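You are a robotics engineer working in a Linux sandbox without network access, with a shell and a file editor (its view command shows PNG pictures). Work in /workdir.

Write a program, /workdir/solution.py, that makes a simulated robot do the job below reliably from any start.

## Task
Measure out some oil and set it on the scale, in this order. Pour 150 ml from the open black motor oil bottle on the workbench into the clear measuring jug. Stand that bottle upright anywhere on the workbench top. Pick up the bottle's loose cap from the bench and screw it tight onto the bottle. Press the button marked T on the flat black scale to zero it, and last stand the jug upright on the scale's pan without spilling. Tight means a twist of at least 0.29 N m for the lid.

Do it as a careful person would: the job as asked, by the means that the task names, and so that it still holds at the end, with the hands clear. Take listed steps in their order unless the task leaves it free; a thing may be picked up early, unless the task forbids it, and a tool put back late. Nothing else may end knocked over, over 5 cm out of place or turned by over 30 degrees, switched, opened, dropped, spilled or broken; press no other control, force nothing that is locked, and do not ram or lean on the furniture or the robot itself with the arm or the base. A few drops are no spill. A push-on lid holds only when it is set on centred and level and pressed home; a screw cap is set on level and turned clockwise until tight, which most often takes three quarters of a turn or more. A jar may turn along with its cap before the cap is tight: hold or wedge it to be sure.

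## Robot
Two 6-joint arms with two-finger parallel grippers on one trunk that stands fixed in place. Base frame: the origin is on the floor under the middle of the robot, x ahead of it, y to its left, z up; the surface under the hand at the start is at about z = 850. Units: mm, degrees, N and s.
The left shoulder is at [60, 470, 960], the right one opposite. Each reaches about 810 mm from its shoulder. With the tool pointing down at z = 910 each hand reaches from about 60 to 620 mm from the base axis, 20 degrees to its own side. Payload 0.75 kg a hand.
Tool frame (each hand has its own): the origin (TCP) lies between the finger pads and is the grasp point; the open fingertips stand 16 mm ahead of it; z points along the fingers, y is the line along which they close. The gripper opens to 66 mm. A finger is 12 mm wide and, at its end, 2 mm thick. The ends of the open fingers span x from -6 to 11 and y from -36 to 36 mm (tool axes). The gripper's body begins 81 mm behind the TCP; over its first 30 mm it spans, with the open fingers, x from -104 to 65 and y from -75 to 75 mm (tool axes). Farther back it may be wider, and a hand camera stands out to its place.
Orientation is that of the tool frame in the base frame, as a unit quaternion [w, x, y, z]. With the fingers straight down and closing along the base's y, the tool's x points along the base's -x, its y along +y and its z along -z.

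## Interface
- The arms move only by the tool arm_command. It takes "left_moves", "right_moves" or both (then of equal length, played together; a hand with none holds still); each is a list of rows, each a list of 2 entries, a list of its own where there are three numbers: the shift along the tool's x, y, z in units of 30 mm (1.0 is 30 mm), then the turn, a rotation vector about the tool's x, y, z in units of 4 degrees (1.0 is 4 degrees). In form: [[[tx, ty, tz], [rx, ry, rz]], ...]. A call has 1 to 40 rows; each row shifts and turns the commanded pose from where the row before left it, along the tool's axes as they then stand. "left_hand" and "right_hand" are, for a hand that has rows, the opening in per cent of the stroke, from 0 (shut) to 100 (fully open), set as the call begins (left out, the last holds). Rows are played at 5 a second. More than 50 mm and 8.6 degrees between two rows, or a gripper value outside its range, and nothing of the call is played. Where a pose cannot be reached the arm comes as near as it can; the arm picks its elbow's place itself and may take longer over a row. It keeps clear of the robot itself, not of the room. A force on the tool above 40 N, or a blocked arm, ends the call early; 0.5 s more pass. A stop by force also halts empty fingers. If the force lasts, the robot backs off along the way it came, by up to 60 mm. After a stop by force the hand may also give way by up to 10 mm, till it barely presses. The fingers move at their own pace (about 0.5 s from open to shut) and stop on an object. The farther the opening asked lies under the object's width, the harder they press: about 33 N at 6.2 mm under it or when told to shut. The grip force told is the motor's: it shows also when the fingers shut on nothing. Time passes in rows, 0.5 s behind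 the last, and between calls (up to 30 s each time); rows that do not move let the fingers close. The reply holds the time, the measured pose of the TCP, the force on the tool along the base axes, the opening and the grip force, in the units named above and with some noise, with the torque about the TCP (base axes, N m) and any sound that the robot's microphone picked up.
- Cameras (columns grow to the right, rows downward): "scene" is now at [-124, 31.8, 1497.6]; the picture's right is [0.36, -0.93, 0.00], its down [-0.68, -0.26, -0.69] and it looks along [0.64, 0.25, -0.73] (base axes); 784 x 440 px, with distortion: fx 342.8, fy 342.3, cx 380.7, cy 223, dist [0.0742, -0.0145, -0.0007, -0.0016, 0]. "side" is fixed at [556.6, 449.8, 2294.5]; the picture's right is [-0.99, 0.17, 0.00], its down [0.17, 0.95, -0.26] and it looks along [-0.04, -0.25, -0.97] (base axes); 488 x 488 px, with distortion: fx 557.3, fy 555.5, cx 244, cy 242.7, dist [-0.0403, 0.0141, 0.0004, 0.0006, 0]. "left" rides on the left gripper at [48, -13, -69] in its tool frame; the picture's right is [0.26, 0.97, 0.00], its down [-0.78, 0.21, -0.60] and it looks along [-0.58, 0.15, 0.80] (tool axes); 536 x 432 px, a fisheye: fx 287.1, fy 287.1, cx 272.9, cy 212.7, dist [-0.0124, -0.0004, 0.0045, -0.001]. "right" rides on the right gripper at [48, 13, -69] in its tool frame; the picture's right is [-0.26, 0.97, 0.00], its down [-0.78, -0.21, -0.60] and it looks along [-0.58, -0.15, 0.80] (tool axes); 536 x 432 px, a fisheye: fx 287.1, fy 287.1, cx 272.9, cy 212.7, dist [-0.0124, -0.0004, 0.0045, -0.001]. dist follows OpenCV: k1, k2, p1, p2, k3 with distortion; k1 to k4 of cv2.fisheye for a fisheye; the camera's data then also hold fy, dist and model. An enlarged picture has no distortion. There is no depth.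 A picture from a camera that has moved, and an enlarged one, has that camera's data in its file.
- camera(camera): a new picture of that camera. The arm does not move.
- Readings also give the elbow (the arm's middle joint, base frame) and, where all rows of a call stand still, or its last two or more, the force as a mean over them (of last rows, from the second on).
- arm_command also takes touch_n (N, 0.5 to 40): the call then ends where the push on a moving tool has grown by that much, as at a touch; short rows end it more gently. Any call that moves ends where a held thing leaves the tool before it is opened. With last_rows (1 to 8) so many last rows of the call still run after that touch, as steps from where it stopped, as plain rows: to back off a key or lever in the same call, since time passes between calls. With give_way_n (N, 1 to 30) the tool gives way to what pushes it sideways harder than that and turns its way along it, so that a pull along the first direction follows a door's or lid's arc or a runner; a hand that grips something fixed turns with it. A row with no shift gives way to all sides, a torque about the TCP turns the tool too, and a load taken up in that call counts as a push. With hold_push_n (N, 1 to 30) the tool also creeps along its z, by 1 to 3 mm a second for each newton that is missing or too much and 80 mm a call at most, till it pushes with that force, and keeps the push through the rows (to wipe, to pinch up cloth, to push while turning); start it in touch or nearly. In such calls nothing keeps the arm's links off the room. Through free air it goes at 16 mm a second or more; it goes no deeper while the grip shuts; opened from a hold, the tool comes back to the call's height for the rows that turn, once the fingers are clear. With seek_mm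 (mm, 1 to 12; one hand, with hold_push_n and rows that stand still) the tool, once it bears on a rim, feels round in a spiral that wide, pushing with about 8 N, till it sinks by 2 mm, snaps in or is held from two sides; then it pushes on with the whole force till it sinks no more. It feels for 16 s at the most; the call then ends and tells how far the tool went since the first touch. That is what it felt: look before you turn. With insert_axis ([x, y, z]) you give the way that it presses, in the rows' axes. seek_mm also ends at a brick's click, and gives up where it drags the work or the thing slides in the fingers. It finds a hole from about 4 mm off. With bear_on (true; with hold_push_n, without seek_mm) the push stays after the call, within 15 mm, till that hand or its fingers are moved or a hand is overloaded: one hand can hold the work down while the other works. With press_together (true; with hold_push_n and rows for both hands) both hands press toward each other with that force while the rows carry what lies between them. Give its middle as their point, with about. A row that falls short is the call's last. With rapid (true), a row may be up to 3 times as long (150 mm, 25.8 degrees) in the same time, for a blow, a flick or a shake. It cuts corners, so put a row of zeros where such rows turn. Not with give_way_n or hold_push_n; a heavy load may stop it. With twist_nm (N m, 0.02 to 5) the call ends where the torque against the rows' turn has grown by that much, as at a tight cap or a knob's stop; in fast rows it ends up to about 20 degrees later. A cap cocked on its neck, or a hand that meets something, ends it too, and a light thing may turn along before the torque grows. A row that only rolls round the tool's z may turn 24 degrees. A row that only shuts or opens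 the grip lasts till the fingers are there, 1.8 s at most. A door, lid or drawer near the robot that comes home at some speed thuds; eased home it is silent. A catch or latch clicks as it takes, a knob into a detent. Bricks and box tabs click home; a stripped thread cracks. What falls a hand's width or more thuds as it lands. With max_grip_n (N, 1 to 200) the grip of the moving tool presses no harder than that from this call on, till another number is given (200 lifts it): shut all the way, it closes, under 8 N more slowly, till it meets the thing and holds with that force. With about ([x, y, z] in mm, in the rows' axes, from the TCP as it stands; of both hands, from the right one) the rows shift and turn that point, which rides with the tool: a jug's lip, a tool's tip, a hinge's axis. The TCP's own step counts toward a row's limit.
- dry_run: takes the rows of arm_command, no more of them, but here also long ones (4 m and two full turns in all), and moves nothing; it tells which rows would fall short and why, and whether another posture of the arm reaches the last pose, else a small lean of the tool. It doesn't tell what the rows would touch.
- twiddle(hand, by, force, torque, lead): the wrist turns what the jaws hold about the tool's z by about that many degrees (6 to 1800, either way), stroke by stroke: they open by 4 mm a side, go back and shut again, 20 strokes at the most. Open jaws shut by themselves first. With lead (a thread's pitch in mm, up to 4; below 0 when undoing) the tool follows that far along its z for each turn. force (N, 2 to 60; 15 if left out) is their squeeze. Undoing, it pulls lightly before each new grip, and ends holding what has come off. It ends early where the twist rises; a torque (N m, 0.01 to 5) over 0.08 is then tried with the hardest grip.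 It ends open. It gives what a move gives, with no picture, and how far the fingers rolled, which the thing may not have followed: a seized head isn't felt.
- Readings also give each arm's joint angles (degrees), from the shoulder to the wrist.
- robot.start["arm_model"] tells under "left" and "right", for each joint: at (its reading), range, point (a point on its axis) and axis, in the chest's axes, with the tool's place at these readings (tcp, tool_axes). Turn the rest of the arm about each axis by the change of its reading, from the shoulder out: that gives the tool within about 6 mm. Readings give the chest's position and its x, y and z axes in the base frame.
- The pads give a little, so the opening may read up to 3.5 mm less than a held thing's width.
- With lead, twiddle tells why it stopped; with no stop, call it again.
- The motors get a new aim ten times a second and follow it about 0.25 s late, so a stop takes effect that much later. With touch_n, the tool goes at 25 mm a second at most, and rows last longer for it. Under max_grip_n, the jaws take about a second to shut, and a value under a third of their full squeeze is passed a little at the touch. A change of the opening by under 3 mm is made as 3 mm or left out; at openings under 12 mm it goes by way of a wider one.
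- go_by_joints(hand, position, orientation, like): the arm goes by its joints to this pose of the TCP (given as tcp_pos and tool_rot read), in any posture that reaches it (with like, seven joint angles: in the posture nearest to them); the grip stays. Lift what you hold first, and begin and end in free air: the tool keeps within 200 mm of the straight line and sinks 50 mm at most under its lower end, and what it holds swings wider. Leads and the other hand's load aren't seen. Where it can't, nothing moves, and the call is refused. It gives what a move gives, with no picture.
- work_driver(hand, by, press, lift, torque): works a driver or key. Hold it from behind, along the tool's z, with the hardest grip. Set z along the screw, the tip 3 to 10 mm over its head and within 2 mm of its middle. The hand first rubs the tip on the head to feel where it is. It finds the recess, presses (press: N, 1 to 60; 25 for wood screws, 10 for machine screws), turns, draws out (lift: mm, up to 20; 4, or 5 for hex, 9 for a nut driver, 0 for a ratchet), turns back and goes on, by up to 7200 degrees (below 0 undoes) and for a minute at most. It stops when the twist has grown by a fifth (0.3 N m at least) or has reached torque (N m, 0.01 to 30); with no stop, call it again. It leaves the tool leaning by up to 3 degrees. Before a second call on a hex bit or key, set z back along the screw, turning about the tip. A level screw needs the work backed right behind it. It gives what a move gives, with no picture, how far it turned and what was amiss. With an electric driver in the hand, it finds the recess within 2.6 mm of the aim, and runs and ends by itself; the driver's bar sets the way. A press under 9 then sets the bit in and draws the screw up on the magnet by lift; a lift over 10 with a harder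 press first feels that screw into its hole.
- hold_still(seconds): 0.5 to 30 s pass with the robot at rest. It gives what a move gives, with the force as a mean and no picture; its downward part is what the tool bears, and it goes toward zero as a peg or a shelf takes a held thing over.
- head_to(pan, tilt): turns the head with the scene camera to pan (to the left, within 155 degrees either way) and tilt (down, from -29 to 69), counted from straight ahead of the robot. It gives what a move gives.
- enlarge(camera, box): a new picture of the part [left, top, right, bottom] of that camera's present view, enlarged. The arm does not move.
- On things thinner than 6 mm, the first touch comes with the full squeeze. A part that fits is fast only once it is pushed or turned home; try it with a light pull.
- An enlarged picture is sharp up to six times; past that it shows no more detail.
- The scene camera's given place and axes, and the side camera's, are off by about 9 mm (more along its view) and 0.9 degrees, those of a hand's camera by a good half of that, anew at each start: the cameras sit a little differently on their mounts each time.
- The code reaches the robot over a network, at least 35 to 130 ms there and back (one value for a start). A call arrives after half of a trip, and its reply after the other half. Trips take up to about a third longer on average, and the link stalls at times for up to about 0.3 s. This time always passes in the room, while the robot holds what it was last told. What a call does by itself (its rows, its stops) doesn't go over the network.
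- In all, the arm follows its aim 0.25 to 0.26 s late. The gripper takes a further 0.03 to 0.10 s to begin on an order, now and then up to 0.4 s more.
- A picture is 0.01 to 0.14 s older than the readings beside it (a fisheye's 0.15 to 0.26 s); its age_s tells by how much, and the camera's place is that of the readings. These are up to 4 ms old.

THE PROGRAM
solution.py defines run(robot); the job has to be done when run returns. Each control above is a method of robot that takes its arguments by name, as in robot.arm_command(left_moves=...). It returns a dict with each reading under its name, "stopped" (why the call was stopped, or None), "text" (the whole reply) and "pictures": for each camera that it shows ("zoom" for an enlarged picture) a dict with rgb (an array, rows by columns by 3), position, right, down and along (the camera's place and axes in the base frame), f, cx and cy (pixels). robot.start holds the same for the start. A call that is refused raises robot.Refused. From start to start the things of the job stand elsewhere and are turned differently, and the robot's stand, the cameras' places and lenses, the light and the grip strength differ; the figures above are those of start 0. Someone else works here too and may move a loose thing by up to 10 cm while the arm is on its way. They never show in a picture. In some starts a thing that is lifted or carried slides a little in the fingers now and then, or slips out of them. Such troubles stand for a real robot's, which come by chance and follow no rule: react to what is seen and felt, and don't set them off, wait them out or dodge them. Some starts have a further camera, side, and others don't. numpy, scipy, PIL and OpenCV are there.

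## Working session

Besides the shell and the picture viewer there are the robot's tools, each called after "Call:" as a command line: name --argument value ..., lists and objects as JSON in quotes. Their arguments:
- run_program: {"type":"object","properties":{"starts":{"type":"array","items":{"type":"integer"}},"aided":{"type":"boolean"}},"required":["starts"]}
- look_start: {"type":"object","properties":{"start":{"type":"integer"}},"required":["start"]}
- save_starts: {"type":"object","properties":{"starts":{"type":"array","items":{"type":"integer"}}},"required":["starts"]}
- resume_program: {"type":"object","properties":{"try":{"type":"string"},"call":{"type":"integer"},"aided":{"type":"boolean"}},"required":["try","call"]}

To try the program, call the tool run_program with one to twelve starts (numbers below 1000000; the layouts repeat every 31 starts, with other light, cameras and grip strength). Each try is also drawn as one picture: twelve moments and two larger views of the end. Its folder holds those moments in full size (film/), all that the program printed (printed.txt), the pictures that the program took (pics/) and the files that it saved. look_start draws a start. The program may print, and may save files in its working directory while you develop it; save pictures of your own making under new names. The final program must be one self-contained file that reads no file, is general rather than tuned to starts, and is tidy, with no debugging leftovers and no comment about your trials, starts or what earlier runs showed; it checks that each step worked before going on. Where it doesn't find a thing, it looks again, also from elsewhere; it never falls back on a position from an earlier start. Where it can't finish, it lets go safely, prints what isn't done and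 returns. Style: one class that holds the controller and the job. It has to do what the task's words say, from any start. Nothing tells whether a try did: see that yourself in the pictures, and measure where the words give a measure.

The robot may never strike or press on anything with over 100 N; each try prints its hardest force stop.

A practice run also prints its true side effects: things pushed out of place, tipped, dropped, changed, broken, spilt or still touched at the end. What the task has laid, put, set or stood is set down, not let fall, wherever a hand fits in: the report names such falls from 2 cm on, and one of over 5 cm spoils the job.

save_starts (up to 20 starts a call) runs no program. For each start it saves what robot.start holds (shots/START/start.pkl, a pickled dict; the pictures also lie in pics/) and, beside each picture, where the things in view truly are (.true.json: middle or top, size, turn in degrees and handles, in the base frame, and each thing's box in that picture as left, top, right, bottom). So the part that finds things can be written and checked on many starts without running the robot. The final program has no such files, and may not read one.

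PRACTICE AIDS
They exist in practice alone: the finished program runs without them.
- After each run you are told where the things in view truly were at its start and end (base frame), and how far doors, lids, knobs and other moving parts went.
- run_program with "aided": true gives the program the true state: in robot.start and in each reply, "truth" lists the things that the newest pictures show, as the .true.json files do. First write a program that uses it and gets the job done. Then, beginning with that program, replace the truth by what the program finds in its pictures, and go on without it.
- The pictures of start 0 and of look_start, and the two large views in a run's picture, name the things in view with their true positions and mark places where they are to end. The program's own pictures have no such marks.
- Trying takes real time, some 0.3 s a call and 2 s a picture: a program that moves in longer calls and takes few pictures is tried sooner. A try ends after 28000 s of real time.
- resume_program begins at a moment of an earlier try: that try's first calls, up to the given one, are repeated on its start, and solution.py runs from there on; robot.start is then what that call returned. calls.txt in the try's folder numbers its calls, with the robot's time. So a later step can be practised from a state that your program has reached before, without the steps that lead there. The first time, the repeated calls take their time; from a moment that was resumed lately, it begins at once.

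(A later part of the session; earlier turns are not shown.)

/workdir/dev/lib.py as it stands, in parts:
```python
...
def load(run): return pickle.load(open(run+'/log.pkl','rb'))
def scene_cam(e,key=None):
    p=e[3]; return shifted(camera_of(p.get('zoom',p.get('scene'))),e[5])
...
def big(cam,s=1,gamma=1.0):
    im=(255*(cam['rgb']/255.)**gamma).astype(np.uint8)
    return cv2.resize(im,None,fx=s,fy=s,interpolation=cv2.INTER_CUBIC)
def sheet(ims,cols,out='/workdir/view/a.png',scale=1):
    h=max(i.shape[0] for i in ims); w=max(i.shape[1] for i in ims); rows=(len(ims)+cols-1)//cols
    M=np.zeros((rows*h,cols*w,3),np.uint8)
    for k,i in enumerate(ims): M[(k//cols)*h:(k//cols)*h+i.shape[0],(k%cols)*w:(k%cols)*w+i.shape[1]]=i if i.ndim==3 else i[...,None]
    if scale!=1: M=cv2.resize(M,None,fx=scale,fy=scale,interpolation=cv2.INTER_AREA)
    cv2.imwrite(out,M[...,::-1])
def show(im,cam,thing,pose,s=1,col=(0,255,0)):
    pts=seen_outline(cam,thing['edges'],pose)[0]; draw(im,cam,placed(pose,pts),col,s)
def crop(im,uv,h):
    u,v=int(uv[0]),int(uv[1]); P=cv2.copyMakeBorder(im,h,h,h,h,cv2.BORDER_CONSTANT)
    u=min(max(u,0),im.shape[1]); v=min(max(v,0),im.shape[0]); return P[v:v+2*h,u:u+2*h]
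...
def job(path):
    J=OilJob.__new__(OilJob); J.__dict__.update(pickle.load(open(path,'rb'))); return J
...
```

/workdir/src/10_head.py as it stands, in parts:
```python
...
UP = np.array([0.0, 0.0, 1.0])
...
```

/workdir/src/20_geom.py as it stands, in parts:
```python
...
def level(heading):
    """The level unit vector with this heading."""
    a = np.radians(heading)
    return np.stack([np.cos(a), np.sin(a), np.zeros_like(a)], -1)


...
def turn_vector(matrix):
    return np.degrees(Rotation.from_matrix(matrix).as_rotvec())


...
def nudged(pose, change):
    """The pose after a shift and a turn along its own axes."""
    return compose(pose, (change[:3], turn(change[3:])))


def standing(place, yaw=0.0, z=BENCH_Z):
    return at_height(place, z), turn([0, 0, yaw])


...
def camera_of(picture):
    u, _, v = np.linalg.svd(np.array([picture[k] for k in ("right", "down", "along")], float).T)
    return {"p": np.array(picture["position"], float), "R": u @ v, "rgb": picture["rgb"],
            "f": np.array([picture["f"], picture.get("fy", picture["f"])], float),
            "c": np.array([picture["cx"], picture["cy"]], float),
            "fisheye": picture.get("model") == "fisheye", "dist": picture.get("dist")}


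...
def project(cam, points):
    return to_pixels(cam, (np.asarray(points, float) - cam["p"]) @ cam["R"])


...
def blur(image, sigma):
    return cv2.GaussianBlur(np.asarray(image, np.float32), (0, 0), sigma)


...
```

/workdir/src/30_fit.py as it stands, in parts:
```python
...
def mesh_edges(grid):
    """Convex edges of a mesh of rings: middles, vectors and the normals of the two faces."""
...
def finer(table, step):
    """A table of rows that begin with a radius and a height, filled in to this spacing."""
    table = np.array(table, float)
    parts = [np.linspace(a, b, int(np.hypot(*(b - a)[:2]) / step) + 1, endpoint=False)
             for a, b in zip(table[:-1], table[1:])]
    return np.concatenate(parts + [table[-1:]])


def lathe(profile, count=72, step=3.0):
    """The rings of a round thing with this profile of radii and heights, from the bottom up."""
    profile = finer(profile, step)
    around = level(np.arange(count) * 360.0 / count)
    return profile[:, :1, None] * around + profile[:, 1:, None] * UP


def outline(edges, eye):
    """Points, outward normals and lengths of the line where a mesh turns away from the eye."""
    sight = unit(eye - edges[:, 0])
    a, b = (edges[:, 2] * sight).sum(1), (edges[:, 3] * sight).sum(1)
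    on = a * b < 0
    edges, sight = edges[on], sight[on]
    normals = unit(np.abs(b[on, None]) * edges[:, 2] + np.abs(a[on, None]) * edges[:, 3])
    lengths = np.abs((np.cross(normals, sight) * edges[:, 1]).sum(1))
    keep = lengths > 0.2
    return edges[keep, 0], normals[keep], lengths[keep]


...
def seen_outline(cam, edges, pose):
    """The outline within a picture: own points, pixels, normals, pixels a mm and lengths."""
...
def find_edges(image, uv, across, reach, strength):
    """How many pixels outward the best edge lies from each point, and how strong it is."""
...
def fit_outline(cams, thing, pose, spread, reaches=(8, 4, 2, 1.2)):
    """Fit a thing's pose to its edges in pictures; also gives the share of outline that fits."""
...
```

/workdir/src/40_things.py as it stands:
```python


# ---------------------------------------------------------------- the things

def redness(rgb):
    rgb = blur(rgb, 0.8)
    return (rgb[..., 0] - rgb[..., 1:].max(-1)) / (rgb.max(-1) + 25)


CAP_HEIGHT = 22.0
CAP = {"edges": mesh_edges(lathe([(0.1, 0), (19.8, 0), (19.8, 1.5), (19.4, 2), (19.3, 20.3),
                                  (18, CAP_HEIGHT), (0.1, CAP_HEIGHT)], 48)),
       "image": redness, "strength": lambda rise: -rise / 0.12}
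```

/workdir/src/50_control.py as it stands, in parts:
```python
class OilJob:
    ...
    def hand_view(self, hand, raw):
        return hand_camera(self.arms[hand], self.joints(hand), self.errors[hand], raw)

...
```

Call:
run_program --starts '[3,7,14,17,20,22,23,25]' --aided true

```text
start 3: the program ran to its end; ended at 112 s after 72 calls; force stops 0; side effects: none; picture: runs/013_start3/film.png
truly, at the start (base frame, mm): motor oil bottle middle [447.0, 528.0, 961.0], turned -9.0 degrees; measuring jug middle [385.0, 191.0, 922.0], turned -153.0 degrees; parts scale tare button middle [264.0, -95.0, 869.0], slid to -0.0 (shut 0.0, open 2.0); parts scale pan top [368.0, -40.0, 868.0], turned -90.0 degrees; lid middle [300.0, 320.0, 861.0], turned -90.0 degrees; spare purple pack release button middle [553.0, -652.0, 892.0], slid to -0.0 (shut 0.0, open 3.0); battery terminal clamp middle [582.0, -408.0, 859.0], turned -98.0 degrees; terminal clamp bolt middle [581.0, -388.0, 861.0], turned to -0.0 degrees (shut 0.0, open 720.0); red box flap middle [577.0, -390.0, 851.0], turned -90.0 degrees; round cream release button middle [624.0, -386.0, 900.0], slid to -0.0 (shut 0.0, open 4.0); plastic tag middle [531.0, -269.0, 851.0], turned -90.0 degrees; small washer middle [524.0, 160.0, 853.0], turned -90.0 degrees
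truly, at the end (base frame, mm): motor oil bottle middle [447.0, 528.0, 961.0], turned -9.0 degrees; measuring jug middle [385.0, 191.0, 922.0], turned -153.0 degrees; workbench top top [730.0, -170.0, 850.0], turned -90.0 degrees; parts scale tare button middle [264.0, -95.0, 869.0], slid to -0.0 (shut 0.0, open 2.0); parts scale pan top [368.0, -40.0, 868.0], turned -90.0 degrees; vice jaw middle [220.0, 710.0, 920.0], slid to 0.0 (shut 0.0, open 80.0); vice screw bar middle [145.0, 710.0, 896.0], turned to 0.0 degrees (shut 0.0, open 200.0); spare purple pack release button middle [553.0, -652.0, 892.0], slid to -0.0 (shut 0.0, open 3.0); spare cover bolt middle [530.0, 590.0, 863.0], turned -90.0 degrees; lid middle [300.0, 320.0, 861.0], turned -90.0 degrees
truly, parts that move: parts scale tare button slides from 0 (shut) to 2 (open) mm: -0 at the start, -0 to -0 on the way, -0 at the end; spare purple pack release button slides from 0 (shut) to 3 (open) mm: -0 at the start, -0 to -0 on the way, -0 at the end; terminal clamp bolt turns from 0 (shut) to 720 (open) degrees: -0 at the start, -0 to -0 on the way, -0 at the end; round cream release button slides from 0 (shut) to 4 (open) mm: -0 at the start, -0 to -0 on the way, -0 at the end; vice jaw slides from 0 (shut) to 80 (open) mm: 0 at the start, 0 to 0 on the way, 0 at the end; vice screw bar turns from 0 (shut) to 200 (open) degrees: 0 at the start, 0 to 0 on the way, 0 at the end; purple battery pack release button slides from 0 (shut) to 3 (open) mm: -0 at the start, -0 to -0 on the way, -0 at the end; black card end turns from 0 (shut) to 150 (open) degrees: 0 at the start, 0 to 0 on the way, 0 at the end

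start 7: the program ran to its end; ended at 109 s after 72 calls; force stops 0; side effects: none; picture: runs/013_start7/film.png
truly, at the start (base frame, mm): motor oil bottle middle [503.0, 384.0, 961.0], turned 96.0 degrees; measuring jug middle [406.0, 109.0, 922.0], turned 159.0 degrees; workbench top top [780.0, -220.0, 850.0], turned -90.0 degrees; parts scale tare button middle [314.0, -145.0, 869.0], slid to -0.0 (shut 0.0, open 2.0); parts scale pan top [418.0, -90.0, 868.0], turned -90.0 degrees; lid middle [350.0, 270.0, 861.0], turned -90.0 degrees; plastic tag middle [581.0, -319.0, 851.0], turned -90.0 degrees; terminal clamp bolt middle [631.0, -438.0, 861.0], turned to -0.0 degrees (shut 0.0, open 720.0); battery terminal clamp middle [632.0, -458.0, 859.0], turned -98.0 degrees; red box flap middle [627.0, -440.0, 851.0], turned -90.0 degrees
truly, at the end (base frame, mm): motor oil bottle middle [503.0, 384.0, 961.0], turned 96.0 degrees; measuring jug middle [406.0, 109.0, 922.0], turned 159.0 degrees; workbench top top [780.0, -220.0, 850.0], turned -90.0 degrees; parts scale tare button middle [314.0, -145.0, 869.0], slid to -0.0 (shut 0.0, open 2.0); parts scale pan top [418.0, -90.0, 868.0], turned -90.0 degrees; vice jaw middle [270.0, 660.0, 920.0], slid to 0.0 (shut 0.0, open 80.0); vice screw bar middle [195.0, 660.0, 896.0], turned to 0.0 degrees (shut 0.0, open 200.0)
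truly, parts that move: parts scale tare button slides from 0 (shut) to 2 (open) mm: -0 at the start, -0 to -0 on the way, -0 at the end; terminal clamp bolt turns from 0 (shut) to 720 (open) degrees: -0 at the start, -0 to -0 on the way, -0 at the end; vice jaw slides from 0 (shut) to 80 (open) mm: 0 at the start, 0 to 0 on the way, 0 at the end; vice screw bar turns from 0 (shut) to 200 (open) degrees: 0 at the start, 0 to 0 on the way, 0 at the end; purple battery pack release button slides from 0 (shut) to 3 (open) mm: -0 at the start, -0 to -0 on the way, -0 at the end; black card end turns from 0 (shut) to 150 (open) degrees: 0 at the start, 0 to 0 on the way, 0 at the end; black card end turns from 0 (shut) to 150 (open) degrees: 0 at the start, 0 to 0 on the way, 0 at the end; black card end turns from 0 (shut) to 150 (open) degrees: 0 at the start, 0 to 0 on the way, 0 at the end

start 14: the program ran to its end; ended at 107 s after 72 calls; force stops 0; side effects: none; picture: runs/013_start14/film.png
truly, at the start (base frame, mm): motor oil bottle middle [454.0, 325.0, 961.0], turned -142.0 degrees; measuring jug middle [393.0, 124.0, 922.0], turned -114.0 degrees; parts scale tare button middle [314.0, -145.0, 869.0], slid to -0.0 (shut 0.0, open 2.0); parts scale pan top [418.0, -90.0, 868.0], turned -90.0 degrees; lid middle [350.0, 270.0, 861.0], turned -90.0 degrees; plastic tag middle [581.0, -319.0, 851.0], turned -90.0 degrees; terminal clamp bolt middle [631.0, -438.0, 861.0], turned to -0.0 degrees (shut 0.0, open 720.0); battery terminal clamp middle [632.0, -458.0, 859.0], turned -98.0 degrees; red box flap middle [627.0, -440.0, 851.0], turned -90.0 degrees
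truly, at the end (base frame, mm): motor oil bottle middle [454.0, 325.0, 961.0], turned -142.0 degrees; measuring jug middle [393.0, 124.0, 922.0], turned -114.0 degrees; workbench top top [780.0, -220.0, 850.0], turned -90.0 degrees; parts scale tare button middle [314.0, -145.0, 869.0], slid to -0.0 (shut 0.0, open 2.0); parts scale pan top [418.0, -90.0, 868.0], turned -90.0 degrees; vice jaw middle [270.0, 660.0, 920.0], slid to 0.0 (shut 0.0, open 80.0); vice screw bar middle [195.0, 660.0, 896.0], turned to 0.0 degrees (shut 0.0, open 200.0); spare purple pack release button middle [603.0, -702.0, 892.0], slid to -0.0 (shut 0.0, open 3.0)
truly, parts that move: parts scale tare button slides from 0 (shut) to 2 (open) mm: -0 at the start, -0 to -0 on the way, -0 at the end; terminal clamp bolt turns from 0 (shut) to 720 (open) degrees: -0 at the start, -0 to -0 on the way, -0 at the end; vice jaw slides from 0 (shut) to 80 (open) mm: 0 at the start, 0 to 0 on the way, 0 at the end; vice screw bar turns from 0 (shut) to 200 (open) degrees: 0 at the start, 0 to 0 on the way, 0 at the end; black card end turns from 0 (shut) to 150 (open) degrees: 0 at the start, 0 to 0 on the way, 0 at the end; purple battery pack release button slides from 0 (shut) to 3 (open) mm: -0 at the start, -0 to -0 on the way, -0 at the end; black card end turns from 0 (shut) to 150 (open) degrees: 0 at the start, 0 to 0 on the way, 0 at the end; black card end turns from 0 (shut) to 150 (open) degrees: 0 at the start, 0 to 0 on the way, 0 at the end

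start 17: the program ran to its end; ended at 112 s after 72 calls; force stops 0; side effects: none; picture: runs/013_start17/film.png
truly, at the start (base frame, mm): motor oil bottle middle [391.0, 330.0, 961.0], turned 139.0 degrees; measuring jug middle [380.0, -24.0, 922.0], turned 165.0 degrees; parts scale tare button middle [364.0, -295.0, 869.0], slid to -0.0 (shut 0.0, open 2.0); parts scale pan top [468.0, -240.0, 868.0], turned -90.0 degrees; lid middle [400.0, 120.0, 861.0], turned -90.0 degrees; parts scale middle [450.0, -240.0, 859.0], turned -90.0 degrees
truly, at the end (base frame, mm): motor oil bottle middle [391.0, 330.0, 961.0], turned 139.0 degrees; measuring jug middle [380.0, -24.0, 922.0], turned 165.0 degrees; workbench top top [830.0, -370.0, 850.0], turned -90.0 degrees; parts scale tare button middle [364.0, -295.0, 869.0], slid to -0.0 (shut 0.0, open 2.0); parts scale pan top [468.0, -240.0, 868.0], turned -90.0 degrees; vice jaw middle [320.0, 510.0, 920.0], slid to 0.0 (shut 0.0, open 80.0); vice screw bar middle [245.0, 510.0, 896.0], turned to 0.0 degrees (shut 0.0, open 200.0)
truly, parts that move: parts scale tare button slides from 0 (shut) to 2 (open) mm: -0 at the start, -0 to -0 on the way, -0 at the end; vice jaw slides from 0 (shut) to 80 (open) mm: 0 at the start, 0 to 0 on the way, 0 at the end; vice screw bar turns from 0 (shut) to 200 (open) degrees: 0 at the start, 0 to 0 on the way, 0 at the end; black card end turns from 0 (shut) to 150 (open) degrees: 0 at the start, 0 to 0 on the way, 0 at the end; purple battery pack release button slides from 0 (shut) to 3 (open) mm: -0 at the start, -0 to -0 on the way, -0 at the end; terminal clamp bolt turns from 0 (shut) to 720 (open) degrees: -0 at the start, -0 to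 -0 on the way, -0 at the end; round cream release button slides from 0 (shut) to 4 (open) mm: -0 at the start, -0 to -0 on the way, -0 at the end

start 20: the program ran to its end; ended at 108 s after 72 calls; force stops 0; side effects: none; picture: runs/013_start20/film.png
truly, at the start (base frame, mm): motor oil bottle middle [425.0, 255.0, 961.0], turned 127.0 degrees; measuring jug middle [439.0, -72.0, 922.0], turned -6.0 degrees; parts scale tare button middle [414.0, -345.0, 869.0], slid to -0.0 (shut 0.0, open 2.0); parts scale pan top [518.0, -290.0, 868.0], turned -90.0 degrees; vice jaw middle [370.0, 460.0, 920.0], slid to 0.0 (shut 0.0, open 80.0); vice screw bar middle [295.0, 460.0, 896.0], turned to 0.0 degrees (shut 0.0, open 200.0); parts scale middle [500.0, -290.0, 859.0], turned -90.0 degrees
truly, at the end (base frame, mm): motor oil bottle middle [425.0, 255.0, 961.0], turned 127.0 degrees; measuring jug middle [439.0, -72.0, 922.0], turned -6.0 degrees; parts scale tare button middle [414.0, -345.0, 869.0], slid to -0.0 (shut 0.0, open 2.0); parts scale pan top [518.0, -290.0, 868.0], turned -90.0 degrees; vice jaw middle [370.0, 460.0, 920.0], slid to 0.0 (shut 0.0, open 80.0); vice screw bar middle [295.0, 460.0, 896.0], turned to 0.0 degrees (shut 0.0, open 200.0)
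truly, parts that move: parts scale tare button slides from 0 (shut) to 2 (open) mm: -0 at the start, -0 to -0 on the way, -0 at the end; vice jaw slides from 0 (shut) to 80 (open) mm: 0 at the start, 0 to 0 on the way, 0 at the end; vice screw bar turns from 0 (shut) to 200 (open) degrees: 0 at the start, 0 to 0 on the way, 0 at the end; black card end turns from 0 (shut) to 150 (open) degrees: 0 at the start, 0 to 0 on the way, 0 at the end; purple battery pack release button slides from 0 (shut) to 3 (open) mm: -0 at the start, -0 to -0 on the way, -0 at the end; terminal clamp bolt turns from 0 (shut) to 720 (open) degrees: -0 at the start, -0 to -0 on the way, -0 at the end; round cream release button slides from 0 (shut) to 4 (open) mm: -0 at the start, -0 to -0 on the way, -0 at the end

start 22: the program ran to its end; ended at 111 s after 72 calls; force stops 0; side effects: none; picture: runs/013_start22/film.png
truly, at the start (base frame, mm): motor oil bottle middle [485.0, 337.0, 961.0], turned -137.0 degrees; measuring jug middle [333.0, 105.0, 922.0], turned 0.0 degrees; parts scale tare button middle [314.0, -145.0, 869.0], slid to -0.0 (shut 0.0, open 2.0); parts scale pan top [418.0, -90.0, 868.0], turned -90.0 degrees; lid middle [350.0, 270.0, 861.0], turned -90.0 degrees; plastic tag middle [581.0, -319.0, 851.0], turned -90.0 degrees; terminal clamp bolt middle [631.0, -438.0, 861.0], turned to -0.0 degrees (shut 0.0, open 720.0); battery terminal clamp middle [632.0, -458.0, 859.0], turned -98.0 degrees; red box flap middle [627.0, -440.0, 851.0], turned -90.0 degrees
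truly, at the end (base frame, mm): motor oil bottle middle [485.0, 337.0, 961.0], turned -137.0 degrees; measuring jug middle [333.0, 105.0, 922.0], turned 0.0 degrees; workbench top top [780.0, -220.0, 850.0], turned -90.0 degrees; parts scale tare button middle [314.0, -145.0, 869.0], slid to -0.0 (shut 0.0, open 2.0); parts scale pan top [418.0, -90.0, 868.0], turned -90.0 degrees; vice jaw middle [270.0, 660.0, 920.0], slid to 0.0 (shut 0.0, open 80.0); vice screw bar middle [195.0, 660.0, 896.0], turned to 0.0 degrees (shut 0.0, open 200.0)
truly, parts that move: parts scale tare button slides from 0 (shut) to 2 (open) mm: -0 at the start, -0 to -0 on the way, -0 at the end; terminal clamp bolt turns from 0 (shut) to 720 (open) degrees: -0 at the start, -0 to -0 on the way, -0 at the end; vice jaw slides from 0 (shut) to 80 (open) mm: 0 at the start, 0 to 0 on the way, 0 at the end; vice screw bar turns from 0 (shut) to 200 (open) degrees: 0 at the start, 0 to 0 on the way, 0 at the end; black card end turns from 0 (shut) to 150 (open) degrees: 0 at the start, 0 to 0 on the way, 0 at the end; purple battery pack release button slides from 0 (shut) to 3 (open) mm: -0 at the start, -0 to -0 on the way, -0 at the end; black card end turns from 0 (shut) to 150 (open) degrees: 0 at the start, 0 to 0 on the way, 0 at the end; black card end turns from 0 (shut) to 150 (open) degrees: 0 at the start, 0 to 0 on the way, 0 at the end

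start 23: the program ran to its end; ended at 108 s after 72 calls; force stops 0; side effects: none; picture: runs/013_start23/film.png
truly, at the start (base frame, mm): motor oil bottle middle [465.0, 349.0, 961.0], turned 136.0 degrees; measuring jug middle [459.0, 16.0, 922.0], turned 65.0 degrees; workbench top top [880.0, -320.0, 850.0], turned -90.0 degrees; parts scale tare button middle [414.0, -245.0, 869.0], slid to -0.0 (shut 0.0, open 2.0); parts scale pan top [518.0, -190.0, 868.0], turned -90.0 degrees; lid middle [450.0, 170.0, 861.0], turned -90.0 degrees
truly, at the end (base frame, mm): motor oil bottle middle [465.0, 349.0, 961.0], turned 136.0 degrees; measuring jug middle [459.0, 16.0, 922.0], turned 65.0 degrees; workbench top top [880.0, -320.0, 850.0], turned -90.0 degrees; parts scale tare button middle [414.0, -245.0, 869.0], slid to -0.0 (shut 0.0, open 2.0); parts scale pan top [518.0, -190.0, 868.0], turned -90.0 degrees; vice jaw middle [370.0, 560.0, 920.0], slid to 0.0 (shut 0.0, open 80.0); vice screw bar middle [295.0, 560.0, 896.0], turned to 0.0 degrees (shut 0.0, open 200.0)
truly, parts that move: parts scale tare button slides from 0 (shut) to 2 (open) mm: -0 at the start, -0 to -0 on the way, -0 at the end; vice jaw slides from 0 (shut) to 80 (open) mm: 0 at the start, 0 to 0 on the way, 0 at the end; vice screw bar turns from 0 (shut) to 200 (open) degrees: 0 at the start, 0 to 0 on the way, 0 at the end; purple battery pack release button slides from 0 (shut) to 3 (open) mm: -0 at the start, -0 to -0 on the way, -0 at the end; terminal clamp bolt turns from 0 (shut) to 720 (open) degrees: -0 at the start, -0 to -0 on the way, -0 at the end; round cream release button slides from 0 (shut) to 4 (open) mm: -0 at the start,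 -0 to -0 on the way, -0 at the end

start 25: the program ran to its end; ended at 110 s after 72 calls; force stops 0; side effects: none; picture: runs/013_start25/film.png
truly, at the start (base frame, mm): motor oil bottle middle [441.0, 539.0, 961.0], turned -35.0 degrees; measuring jug middle [313.0, 206.0, 922.0], turned 169.0 degrees; workbench top top [730.0, -170.0, 850.0], turned -90.0 degrees; parts scale tare button middle [264.0, -95.0, 869.0], slid to -0.0 (shut 0.0, open 2.0); parts scale pan top [368.0, -40.0, 868.0], turned -90.0 degrees; lid middle [300.0, 320.0, 861.0], turned -90.0 degrees; spare purple pack release button middle [553.0, -652.0, 892.0], slid to -0.0 (shut 0.0, open 3.0); battery terminal clamp middle [582.0, -408.0, 859.0], turned -98.0 degrees; terminal clamp bolt middle [581.0, -388.0, 861.0], turned to -0.0 degrees (shut 0.0, open 720.0); red box flap middle [577.0, -390.0, 851.0], turned -90.0 degrees; round cream release button middle [624.0, -386.0, 900.0], slid to -0.0 (shut 0.0, open 4.0); plastic tag middle [531.0, -269.0, 851.0], turned -90.0 degrees
truly, at the end (base frame, mm): motor oil bottle middle [441.0, 539.0, 961.0], turned -35.0 degrees; measuring jug middle [313.0, 206.0, 922.0], turned 169.0 degrees; workbench top top [730.0, -170.0, 850.0], turned -90.0 degrees; parts scale tare button middle [264.0, -95.0, 869.0], slid to -0.0 (shut 0.0, open 2.0); parts scale pan top [368.0, -40.0, 868.0], turned -90.0 degrees; vice jaw middle [220.0, 710.0, 920.0], slid to 0.0 (shut 0.0, open 80.0); vice screw bar middle [145.0, 710.0, 896.0], turned to 0.0 degrees (shut 0.0, open 200.0); spare purple pack release button middle [553.0, -652.0, 892.0], slid to -0.0 (shut 0.0, open 3.0); spare cover bolt middle [530.0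, 590.0, 863.0], turned -90.0 degrees; lid middle [300.0, 320.0, 861.0], turned -90.0 degrees
truly, parts that move: parts scale tare button slides from 0 (shut) to 2 (open) mm: -0 at the start, -0 to -0 on the way, -0 at the end; spare purple pack release button slides from 0 (shut) to 3 (open) mm: -0 at the start, -0 to -0 on the way, -0 at the end; terminal clamp bolt turns from 0 (shut) to 720 (open) degrees: -0 at the start, -0 to -0 on the way, -0 at the end; round cream release button slides from 0 (shut) to 4 (open) mm: -0 at the start, -0 to -0 on the way, -0 at the end; vice jaw slides from 0 (shut) to 80 (open) mm: 0 at the start, 0 to 0 on the way, 0 at the end; vice screw bar turns from 0 (shut) to 200 (open) degrees: 0 at the start, 0 to 0 on the way, 0 at the end; purple battery pack release button slides from 0 (shut) to 3 (open) mm: -0 at the start, -0 to -0 on the way, -0 at the end; black card end turns from 0 (shut) to 150 (open) degrees: 0 at the start, 0 to 0 on the way, 0 at the end
```

```bash
cd /workdir && cat > dev/v1.py <<'E'
exec(open('/workdir/dev/lib.py').read())
ims=[]
for r in ['runs/013_start3','runs/013_start20']:
    for e in load(r):
        if e[1] in('scale','button','over'): ims.append(big(scene_cam(e),1,0.8))
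sheet([ims[i] for i in (0,3,1,4,2,5)],2)
E
python3 dev/v1.py
```

```text
(no output)
```

View /workdir/view/a.png

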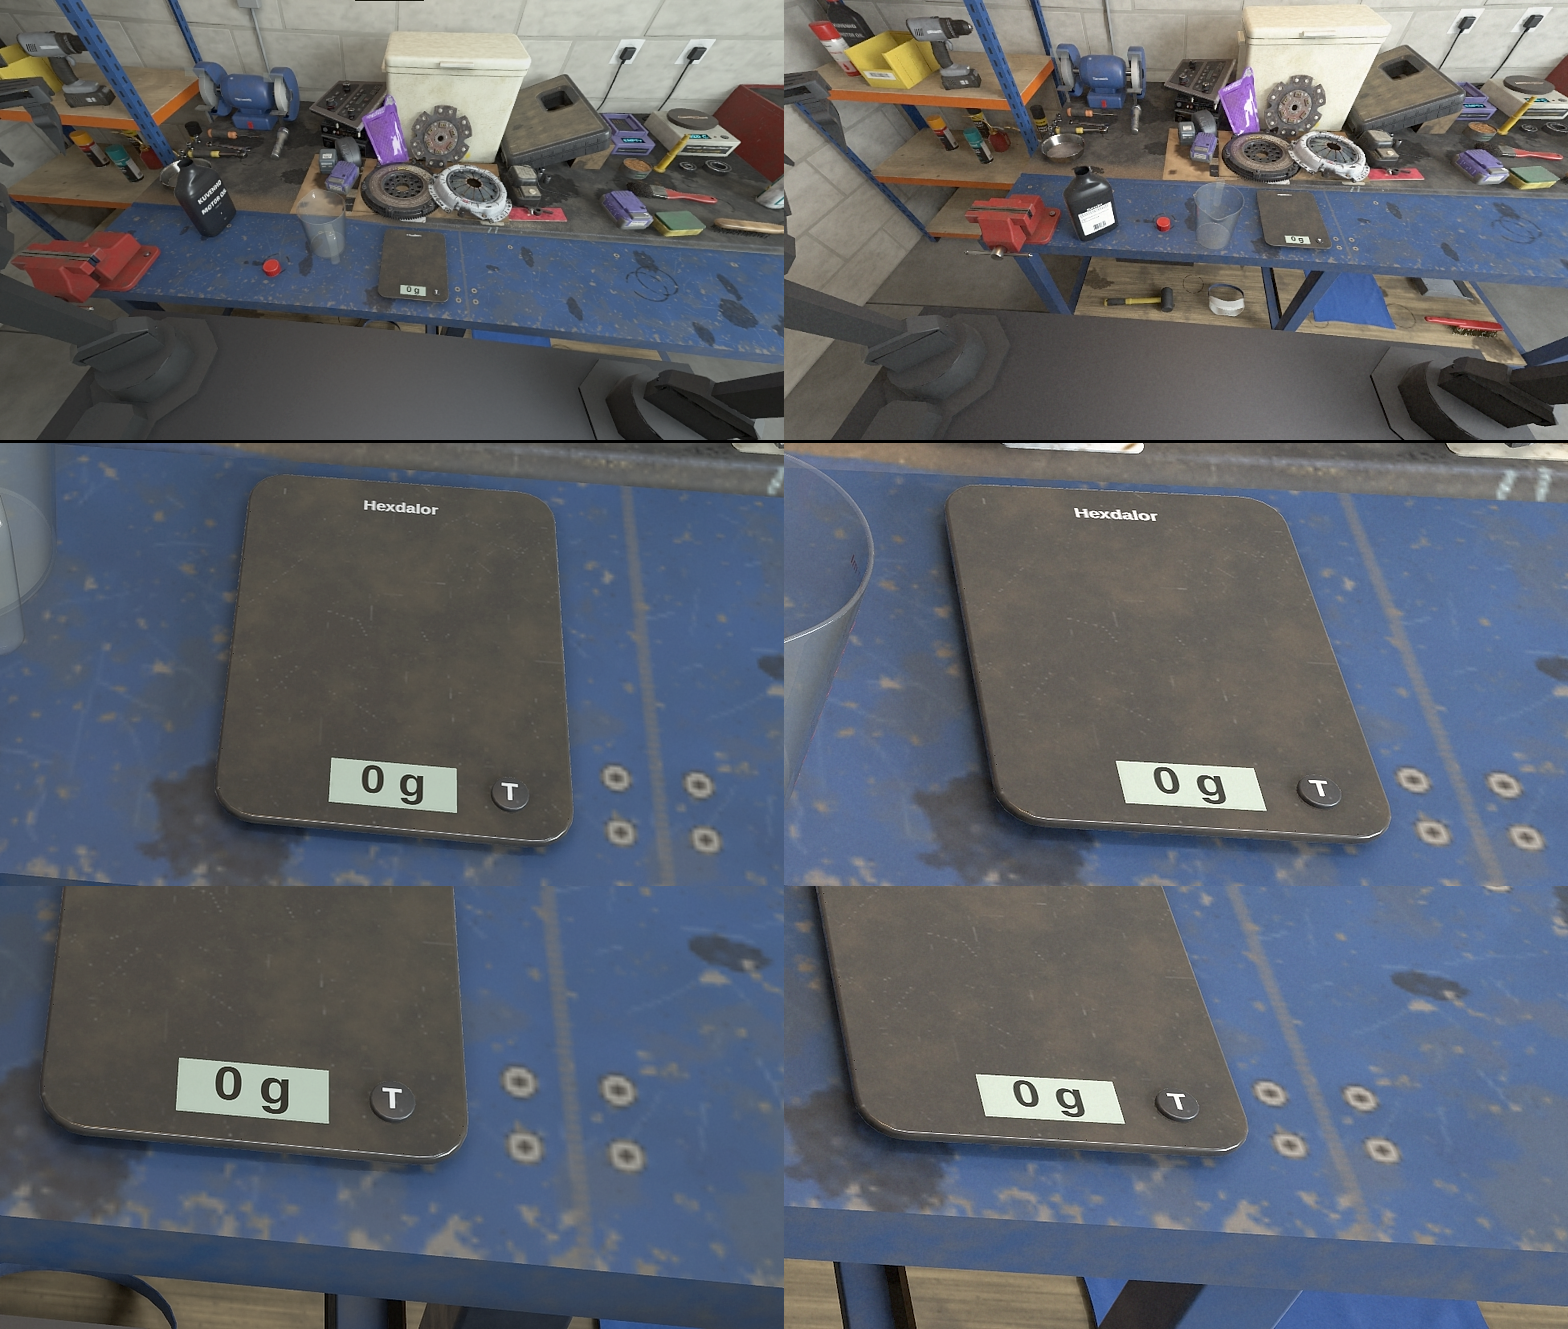

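```bash
cd /workdir && python3 - <<'E'
s=open('src/30_fit.py').read()
a=s.index('def lathe'); b=s.index('def outline')
s=s[:a]+'''def rounded(table, count=72, step=3.0):
    """Rings from rows of half length, height, half width and corner radius, from the bottom up."""
    around = level(np.r_[0, np.arange(0.5, 360), 360])
    rings = []
    for length, z, width, corner in finer(table, step):
        ring = np.sign(around.round(9)) * [length - corner, width - corner, 0] + corner * around
        way = np.r_[0, np.cumsum(np.linalg.norm(np.diff(ring, axis=0), axis=1))]
        marks = np.linspace(0, way[-1], count, endpoint=False)
        rings.append(np.stack([np.interp(marks, way, v) for v in ring.T], -1) + z * UP)
    return np.array(rings)


def lathe(profile, count=72, step=3.0):
    """The rings of a round thing with this profile of radii and heights."""
    return rounded([(r, z, r, r) for r, z in profile], count, step)


'''+s[b:]
open('src/30_fit.py','w').write(s)
E
cat > dev/shape.py <<'E'
exec(open('/workdir/dev/lib.py').read())
from scipy.spatial import cKDTree
def colours(rgb): return blur(np.log(rgb+20.0),0.8)
def contrast(k): return lambda rise: np.linalg.norm(rise,axis=-1)/k
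def views(tag):
    out=[]
    for r in sorted(glob.glob('runs/013_*')):
        L=load(r); e=[e for e in L if e[1]=='cap'][0]; C=np.array(e[4]['lid']['centre'])
        off=fit_outline([scene_cam(e)],CAP,standing(C),[20,20,0,0,0,0],(10,5,3,1.5,1.2))[0][0]-C; off[2]=0
        e=[e for e in L if e[1]==tag][0]; out.append(([scene_cam(e)],e[4],off))
    return out
def learn(V,poses,make,x0,sd,image,strength,rounds=(4,3,2,1.5),free=(0,1,5)):
    x=np.array(x0,float); n=len(x); free=list(free)
    for reach in rounds:
        thing={'edges':make(x),'image':image,'strength':strength}; obs=[]
        for k,cams in enumerate(V):
            sp=np.zeros(6); sp[free]=20; poses[k],sh=fit_outline(cams,thing,poses[k],sp,(reach*2,reach,reach))
            for cam in cams:
                p,uv,ac,sc,ln=seen_outline(cam,thing['edges'],poses[k]); s,pw=find_edges(image(cam['rgb']),uv,ac,reach*sc,strength); ok=pw>0.5
                obs.append((k,cam,(uv+s[:,None]*ac)[ok],ac[ok],np.sqrt(ln[ok]/2)))
        def res(y):
            E=make(y[:n]); out=[]
            for k,cam,q,a,w in obs:
                ch=np.zeros(6); ch[free]=y[n+len(free)*k:n+len(free)*(k+1)]
                p,uv,ac,sc,ln=seen_outline(cam,E,nudged(poses[k],ch)); m=np.median(sc)*6
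                i=cKDTree(np.c_[uv,ac*m]).query(np.c_[q,a*m])[1]; out.append(w*((q-uv[i])*ac[i]).sum(1)/sc[i])
            return np.r_[np.concatenate(out),(y[:n]-x0)/sd*0.5,y[n:]/20]
        y=np.r_[x,np.zeros(len(free)*len(V))]
        for it in range(2):
            r=res(y); Jm=np.array([(res(y+0.3*e)-res(y-0.3*e))/0.6 for e in np.eye(len(y))]).T; w=1/(1+(r/(0.3*reach))**2)**2; w[-len(y):]=1
            y-=np.linalg.solve((Jm.T*w)@Jm,(Jm.T*w)@r)
        x=y[:n]; print(reach,np.median(abs(r)),np.round(x,1).tolist(),flush=True)
    return x,{'edges':make(x),'image':image,'strength':strength}
E
cat > dev/sb.py <<'E'
exec(open('/workdir/dev/shape.py').read())
W=views('bottle'); V=[w[0] for w in W]; poses=[standing(np.array(t['motor oil bottle']['centre'])+o,t['motor oil bottle']['yaw']) for _,t,o in W]
J=job('runs/012_start4/cal.pkl'); cams=[]
for e in load('runs/012_start4'):
    if 'left' in e[3] and e[1][0]=='b': J.state=e[2]; cams.append(J.hand_view('left',camera_of(e[3]['left'])))
V.append(cams); poses.append(standing([392,432],93)); P0=list(poses)
zs=[0,2,6,135,148,158,170,182,192,198]
def make(x):
    t=[(0.1,0,0.1,0.1)]+[(x[i],z,x[10+i],min(x[20+i],x[10+i],x[i])) for i,z in enumerate(zs)]+[(x[30],x[31],x[30],x[30])]+[(x[30]-1,x[31],x[30]-1,x[30]-1),(x[30]-1,x[31]-8,x[30]-1,x[30]-1)]
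    return mesh_edges(rounded(t,72,1e3)) if 0 else mesh_edges(np.concatenate([np.linspace(a,b,k,endpoint=False) for a,b,k in zip(*(lambda R:(R[:-1],R[1:]))(rounded(t,72,1e3)),[1,1,1,30,4,3,4,4,3,2,4,1,1])]))
x0=np.r_[[54,57,58.5,58.5,58,54,42,29,19,16],[25,27.5,29,29,28.5,27,24,21,18,16],[14,16,18,18,18,18,18,17,16,15],16,210]
x,thing=learn(V,poses,make,x0,np.r_[[2]*20,[3]*10,2,2],colours,contrast(0.12))
print(np.c_[x[:10],zs,x[10:20],x[20:30]])
ims=[]
for cams,p,q in zip(V,poses,P0):
    print(p[0]-q[0],turn_vector(q[1].T@p[1])[2])
    im=big(cams[0],1,0.7); show(im,cams[0],thing,p); ims.append(crop(im,project(cams[0],p[0]+UP*105),220))
sheet(ims,3)
E
time python3 dev/sb.py
```

```text
4 0.31177371357048445 [53.7, 55.8, 58.2, 57.9, 57.9, 54.3, 42.4, 29.5, 19.0, 16.6, 25.1, 26.8, 28.9, 28.6, 28.1, 27.1, 23.7, 21.7, 18.8, 16.4, 15.0, 16.9, 19.3, 17.5, 19.0, 19.4, 17.6, 17.1, 16.6, 16.9, 16.6, 210.0]
3 0.2631028721185129 [52.8, 55.0, 58.1, 58.1, 57.7, 54.3, 42.9, 30.1, 18.7, 16.4, 24.9, 26.1, 28.7, 28.4, 27.9, 27.0, 23.7, 21.7, 19.1, 16.3, 17.5, 16.4, 19.4, 18.1, 18.7, 20.0, 18.7, 17.6, 16.1, 15.1, 16.7, 210.0]
2 0.23181087766354808 [52.3, 54.9, 58.1, 58.0, 57.6, 54.3, 43.0, 30.2, 18.8, 16.3, 24.9, 25.6, 28.5, 28.3, 27.9, 26.9, 23.6, 21.9, 19.2, 16.3, 17.8, 16.6, 19.2, 18.1, 18.6, 19.8, 19.0, 17.9, 16.3, 15.1, 16.7, 210.0]
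1.5 0.2258699495902446 [52.1, 55.1, 58.1, 58.0, 57.7, 54.3, 43.0, 30.3, 18.8, 16.4, 24.9, 25.3, 28.4, 28.4, 27.8, 26.8, 23.7, 22.0, 19.1, 16.3, 18.0, 16.8, 19.0, 18.2, 18.5, 19.5, 19.3, 18.0, 16.2, 15.5, 16.7, 210.0]
[[ 52.1    0.    24.87  18.04]
 [ 55.08   2.    25.28  16.77]
 [ 58.11   6.    28.43  18.99]
 [ 58.04 135.    28.41  18.17]
 [ 57.66 148.    27.84  18.52]
 [ 54.32 158.    26.85  19.47]
 [ 42.98 170.    23.71  19.32]
 [ 30.28 182.    22.02  18.02]
 [ 18.81 192.    19.1   16.16]
 [ 16.38 198.    16.33  15.46]]
[-0.8   0.67  0.  ] -1.5836652190924372
[-1.89 -0.91  0.  ] 0.8099223567761012
[-1.14 -1.34  0.  ] 3.252309399279303
[-0.71 -1.37  0.  ] -3.403593222745389
[ 1.13 -1.03  0.  ] 0.5750869769837674
[0.47 0.6  0.  ] 0.7395112558250817
[-0.89 -0.    0.  ] 0.14765980503596882
[-0.55 -0.07  0.  ] -0.38505208785311773
[2.83 1.83 0.  ] -2.011425958219991
real	0m19.147s
user	0m19.956s
sys	0m0.200s
```

View /workdir/view/a.png

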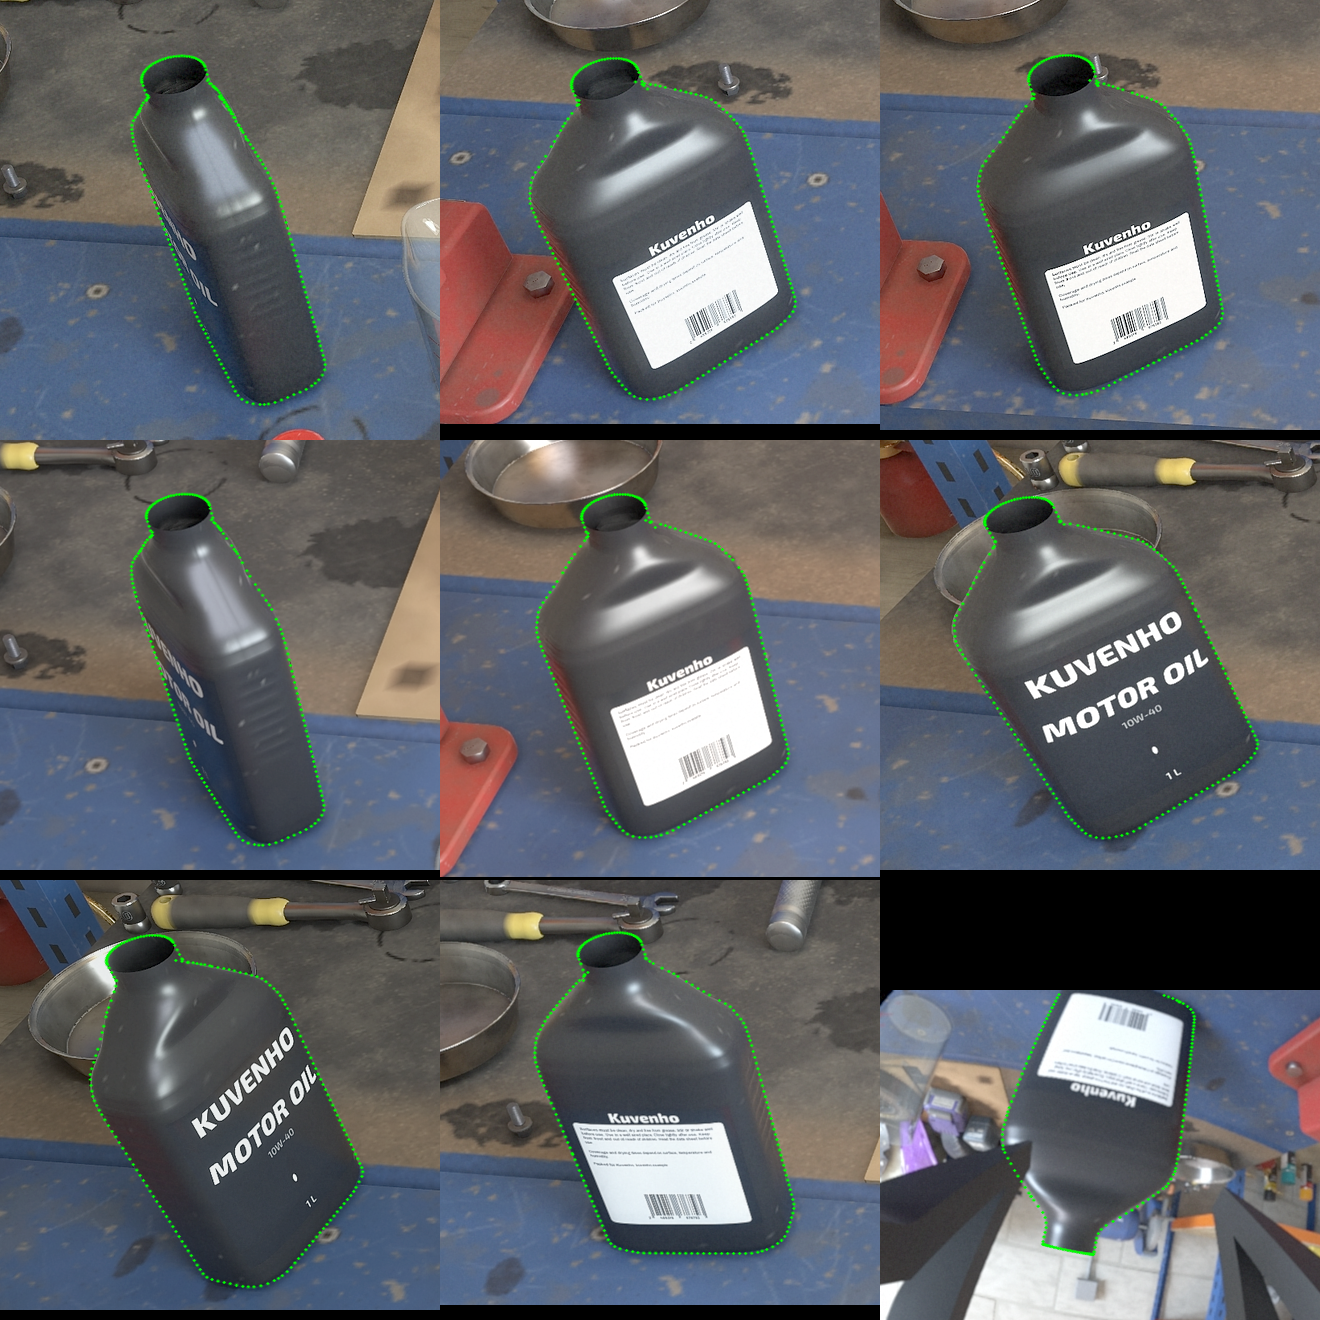

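```bash
cd /workdir && cat >> src/40_things.py <<'E'


def log_colours(rgb):
    return blur(np.log(rgb + 20.0), 0.8)


def contrast(rise):
    return np.linalg.norm(rise, axis=-1) / 0.12


MOUTH_Z, MOUTH_RADIUS = 210.0, 16.6
BOTTLE = {"edges": mesh_edges(rounded(
    [(0.1, 0, 0.1, 0.1), (53, 0, 24, 15), (56.5, 2, 27, 17), (58.1, 6, 28.5, 18.5),
     (58.1, 135, 28.5, 18.5), (57.7, 148, 27.8, 18.5), (54.3, 158, 26.8, 19.5),
     (43, 170, 23.7, 19.3), (30.3, 182, 22, 18), (19, 192, 18.8, 17), (16.5, 198, 16.5, 16.5),
     (16.6, 210, 16.6, 16.6), (16.2, 210, 16.2, 16.2), (16.2, 207, 16.2, 16.2)], 96)),
    "image": log_colours, "strength": contrast}
E
cat > dev/v2.py <<'E'
exec(open('/workdir/dev/shape.py').read())
W=views('bottle'); ims=[]
for k,(cams,t,o) in enumerate(W):
    q=standing(np.array(t['motor oil bottle']['centre'])+o,t['motor oil bottle']['yaw'])
    p,sh=fit_outline(cams,BOTTLE,q,[20,20,0,0,0,20],(6,3,2,1.2)); p6,sh6=fit_outline(cams,BOTTLE,p,[20,20,20,5,5,20],(3,2,1.2,1.2))
    print(o,p[0]-q[0],turn_vector(q[1].T@p[1])[2].round(1),round(sh,2),'|',p6[0]-q[0],turn_vector(q[1].T@p6[1]),round(sh6,2))
    if k in(2,3):
        im=big(cams[0],2,0.6); show(im,cams[0],BOTTLE,p,2); show(im,cams[0],BOTTLE,q,2,(255,0,255)); ims.append(crop(im,project(cams[0],p[0]+UP*105)*2,400))
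sheet(ims,2)
E
python3 dev/v2.py
```

```text
[6.96 0.53 0.  ] [-0.13  1.08  0.  ] -1.6 0.75 | [-0.52  0.97  2.16] [ 0.1   1.07 -1.74] 0.8
[-4.13  3.86  0.  ] [-1.88 -0.94  0.  ] 1.9 0.81 | [-2.14 -0.96  1.03] [-0.46  0.1   0.9 ] 0.84
[ 1.68 -0.7   0.  ] [-1.15 -1.37  0.  ] 3.9 0.84 | [ 0.32 -0.56 -0.68] [-0.43  0.09  1.9 ] 0.88
[-1.04 -4.76  0.  ] [-1.73 -1.95  0.  ] -3.6 0.78 | [-4.86 -3.61  3.69] [ 0.12  0.43 -3.93] 0.77
[ 5.15 -6.22  0.  ] [ 0.46 -1.6   0.  ] 3.1 0.83 | [ 1.85 -0.61 -0.65] [-0.26  0.01  1.53] 0.84
[ 0.65 -0.22  0.  ] [0.09 0.43 0.  ] 1.0 0.72 | [-4.15 -2.81  4.79] [ 0.71 -0.02  0.2 ] 0.87
[ 1.42 -0.57  0.  ] [-0.76  0.17  0.  ] 0.5 0.81 | [-1.27 -0.6   1.22] [ 0.29 -0.42  0.8 ] 0.84
[-4.75 -2.18  0.  ] [-0.68 -0.13  0.  ] -1.1 0.85 | [ 0.16  0.2  -0.42] [-0.2   0.01 -0.64] 0.87
```

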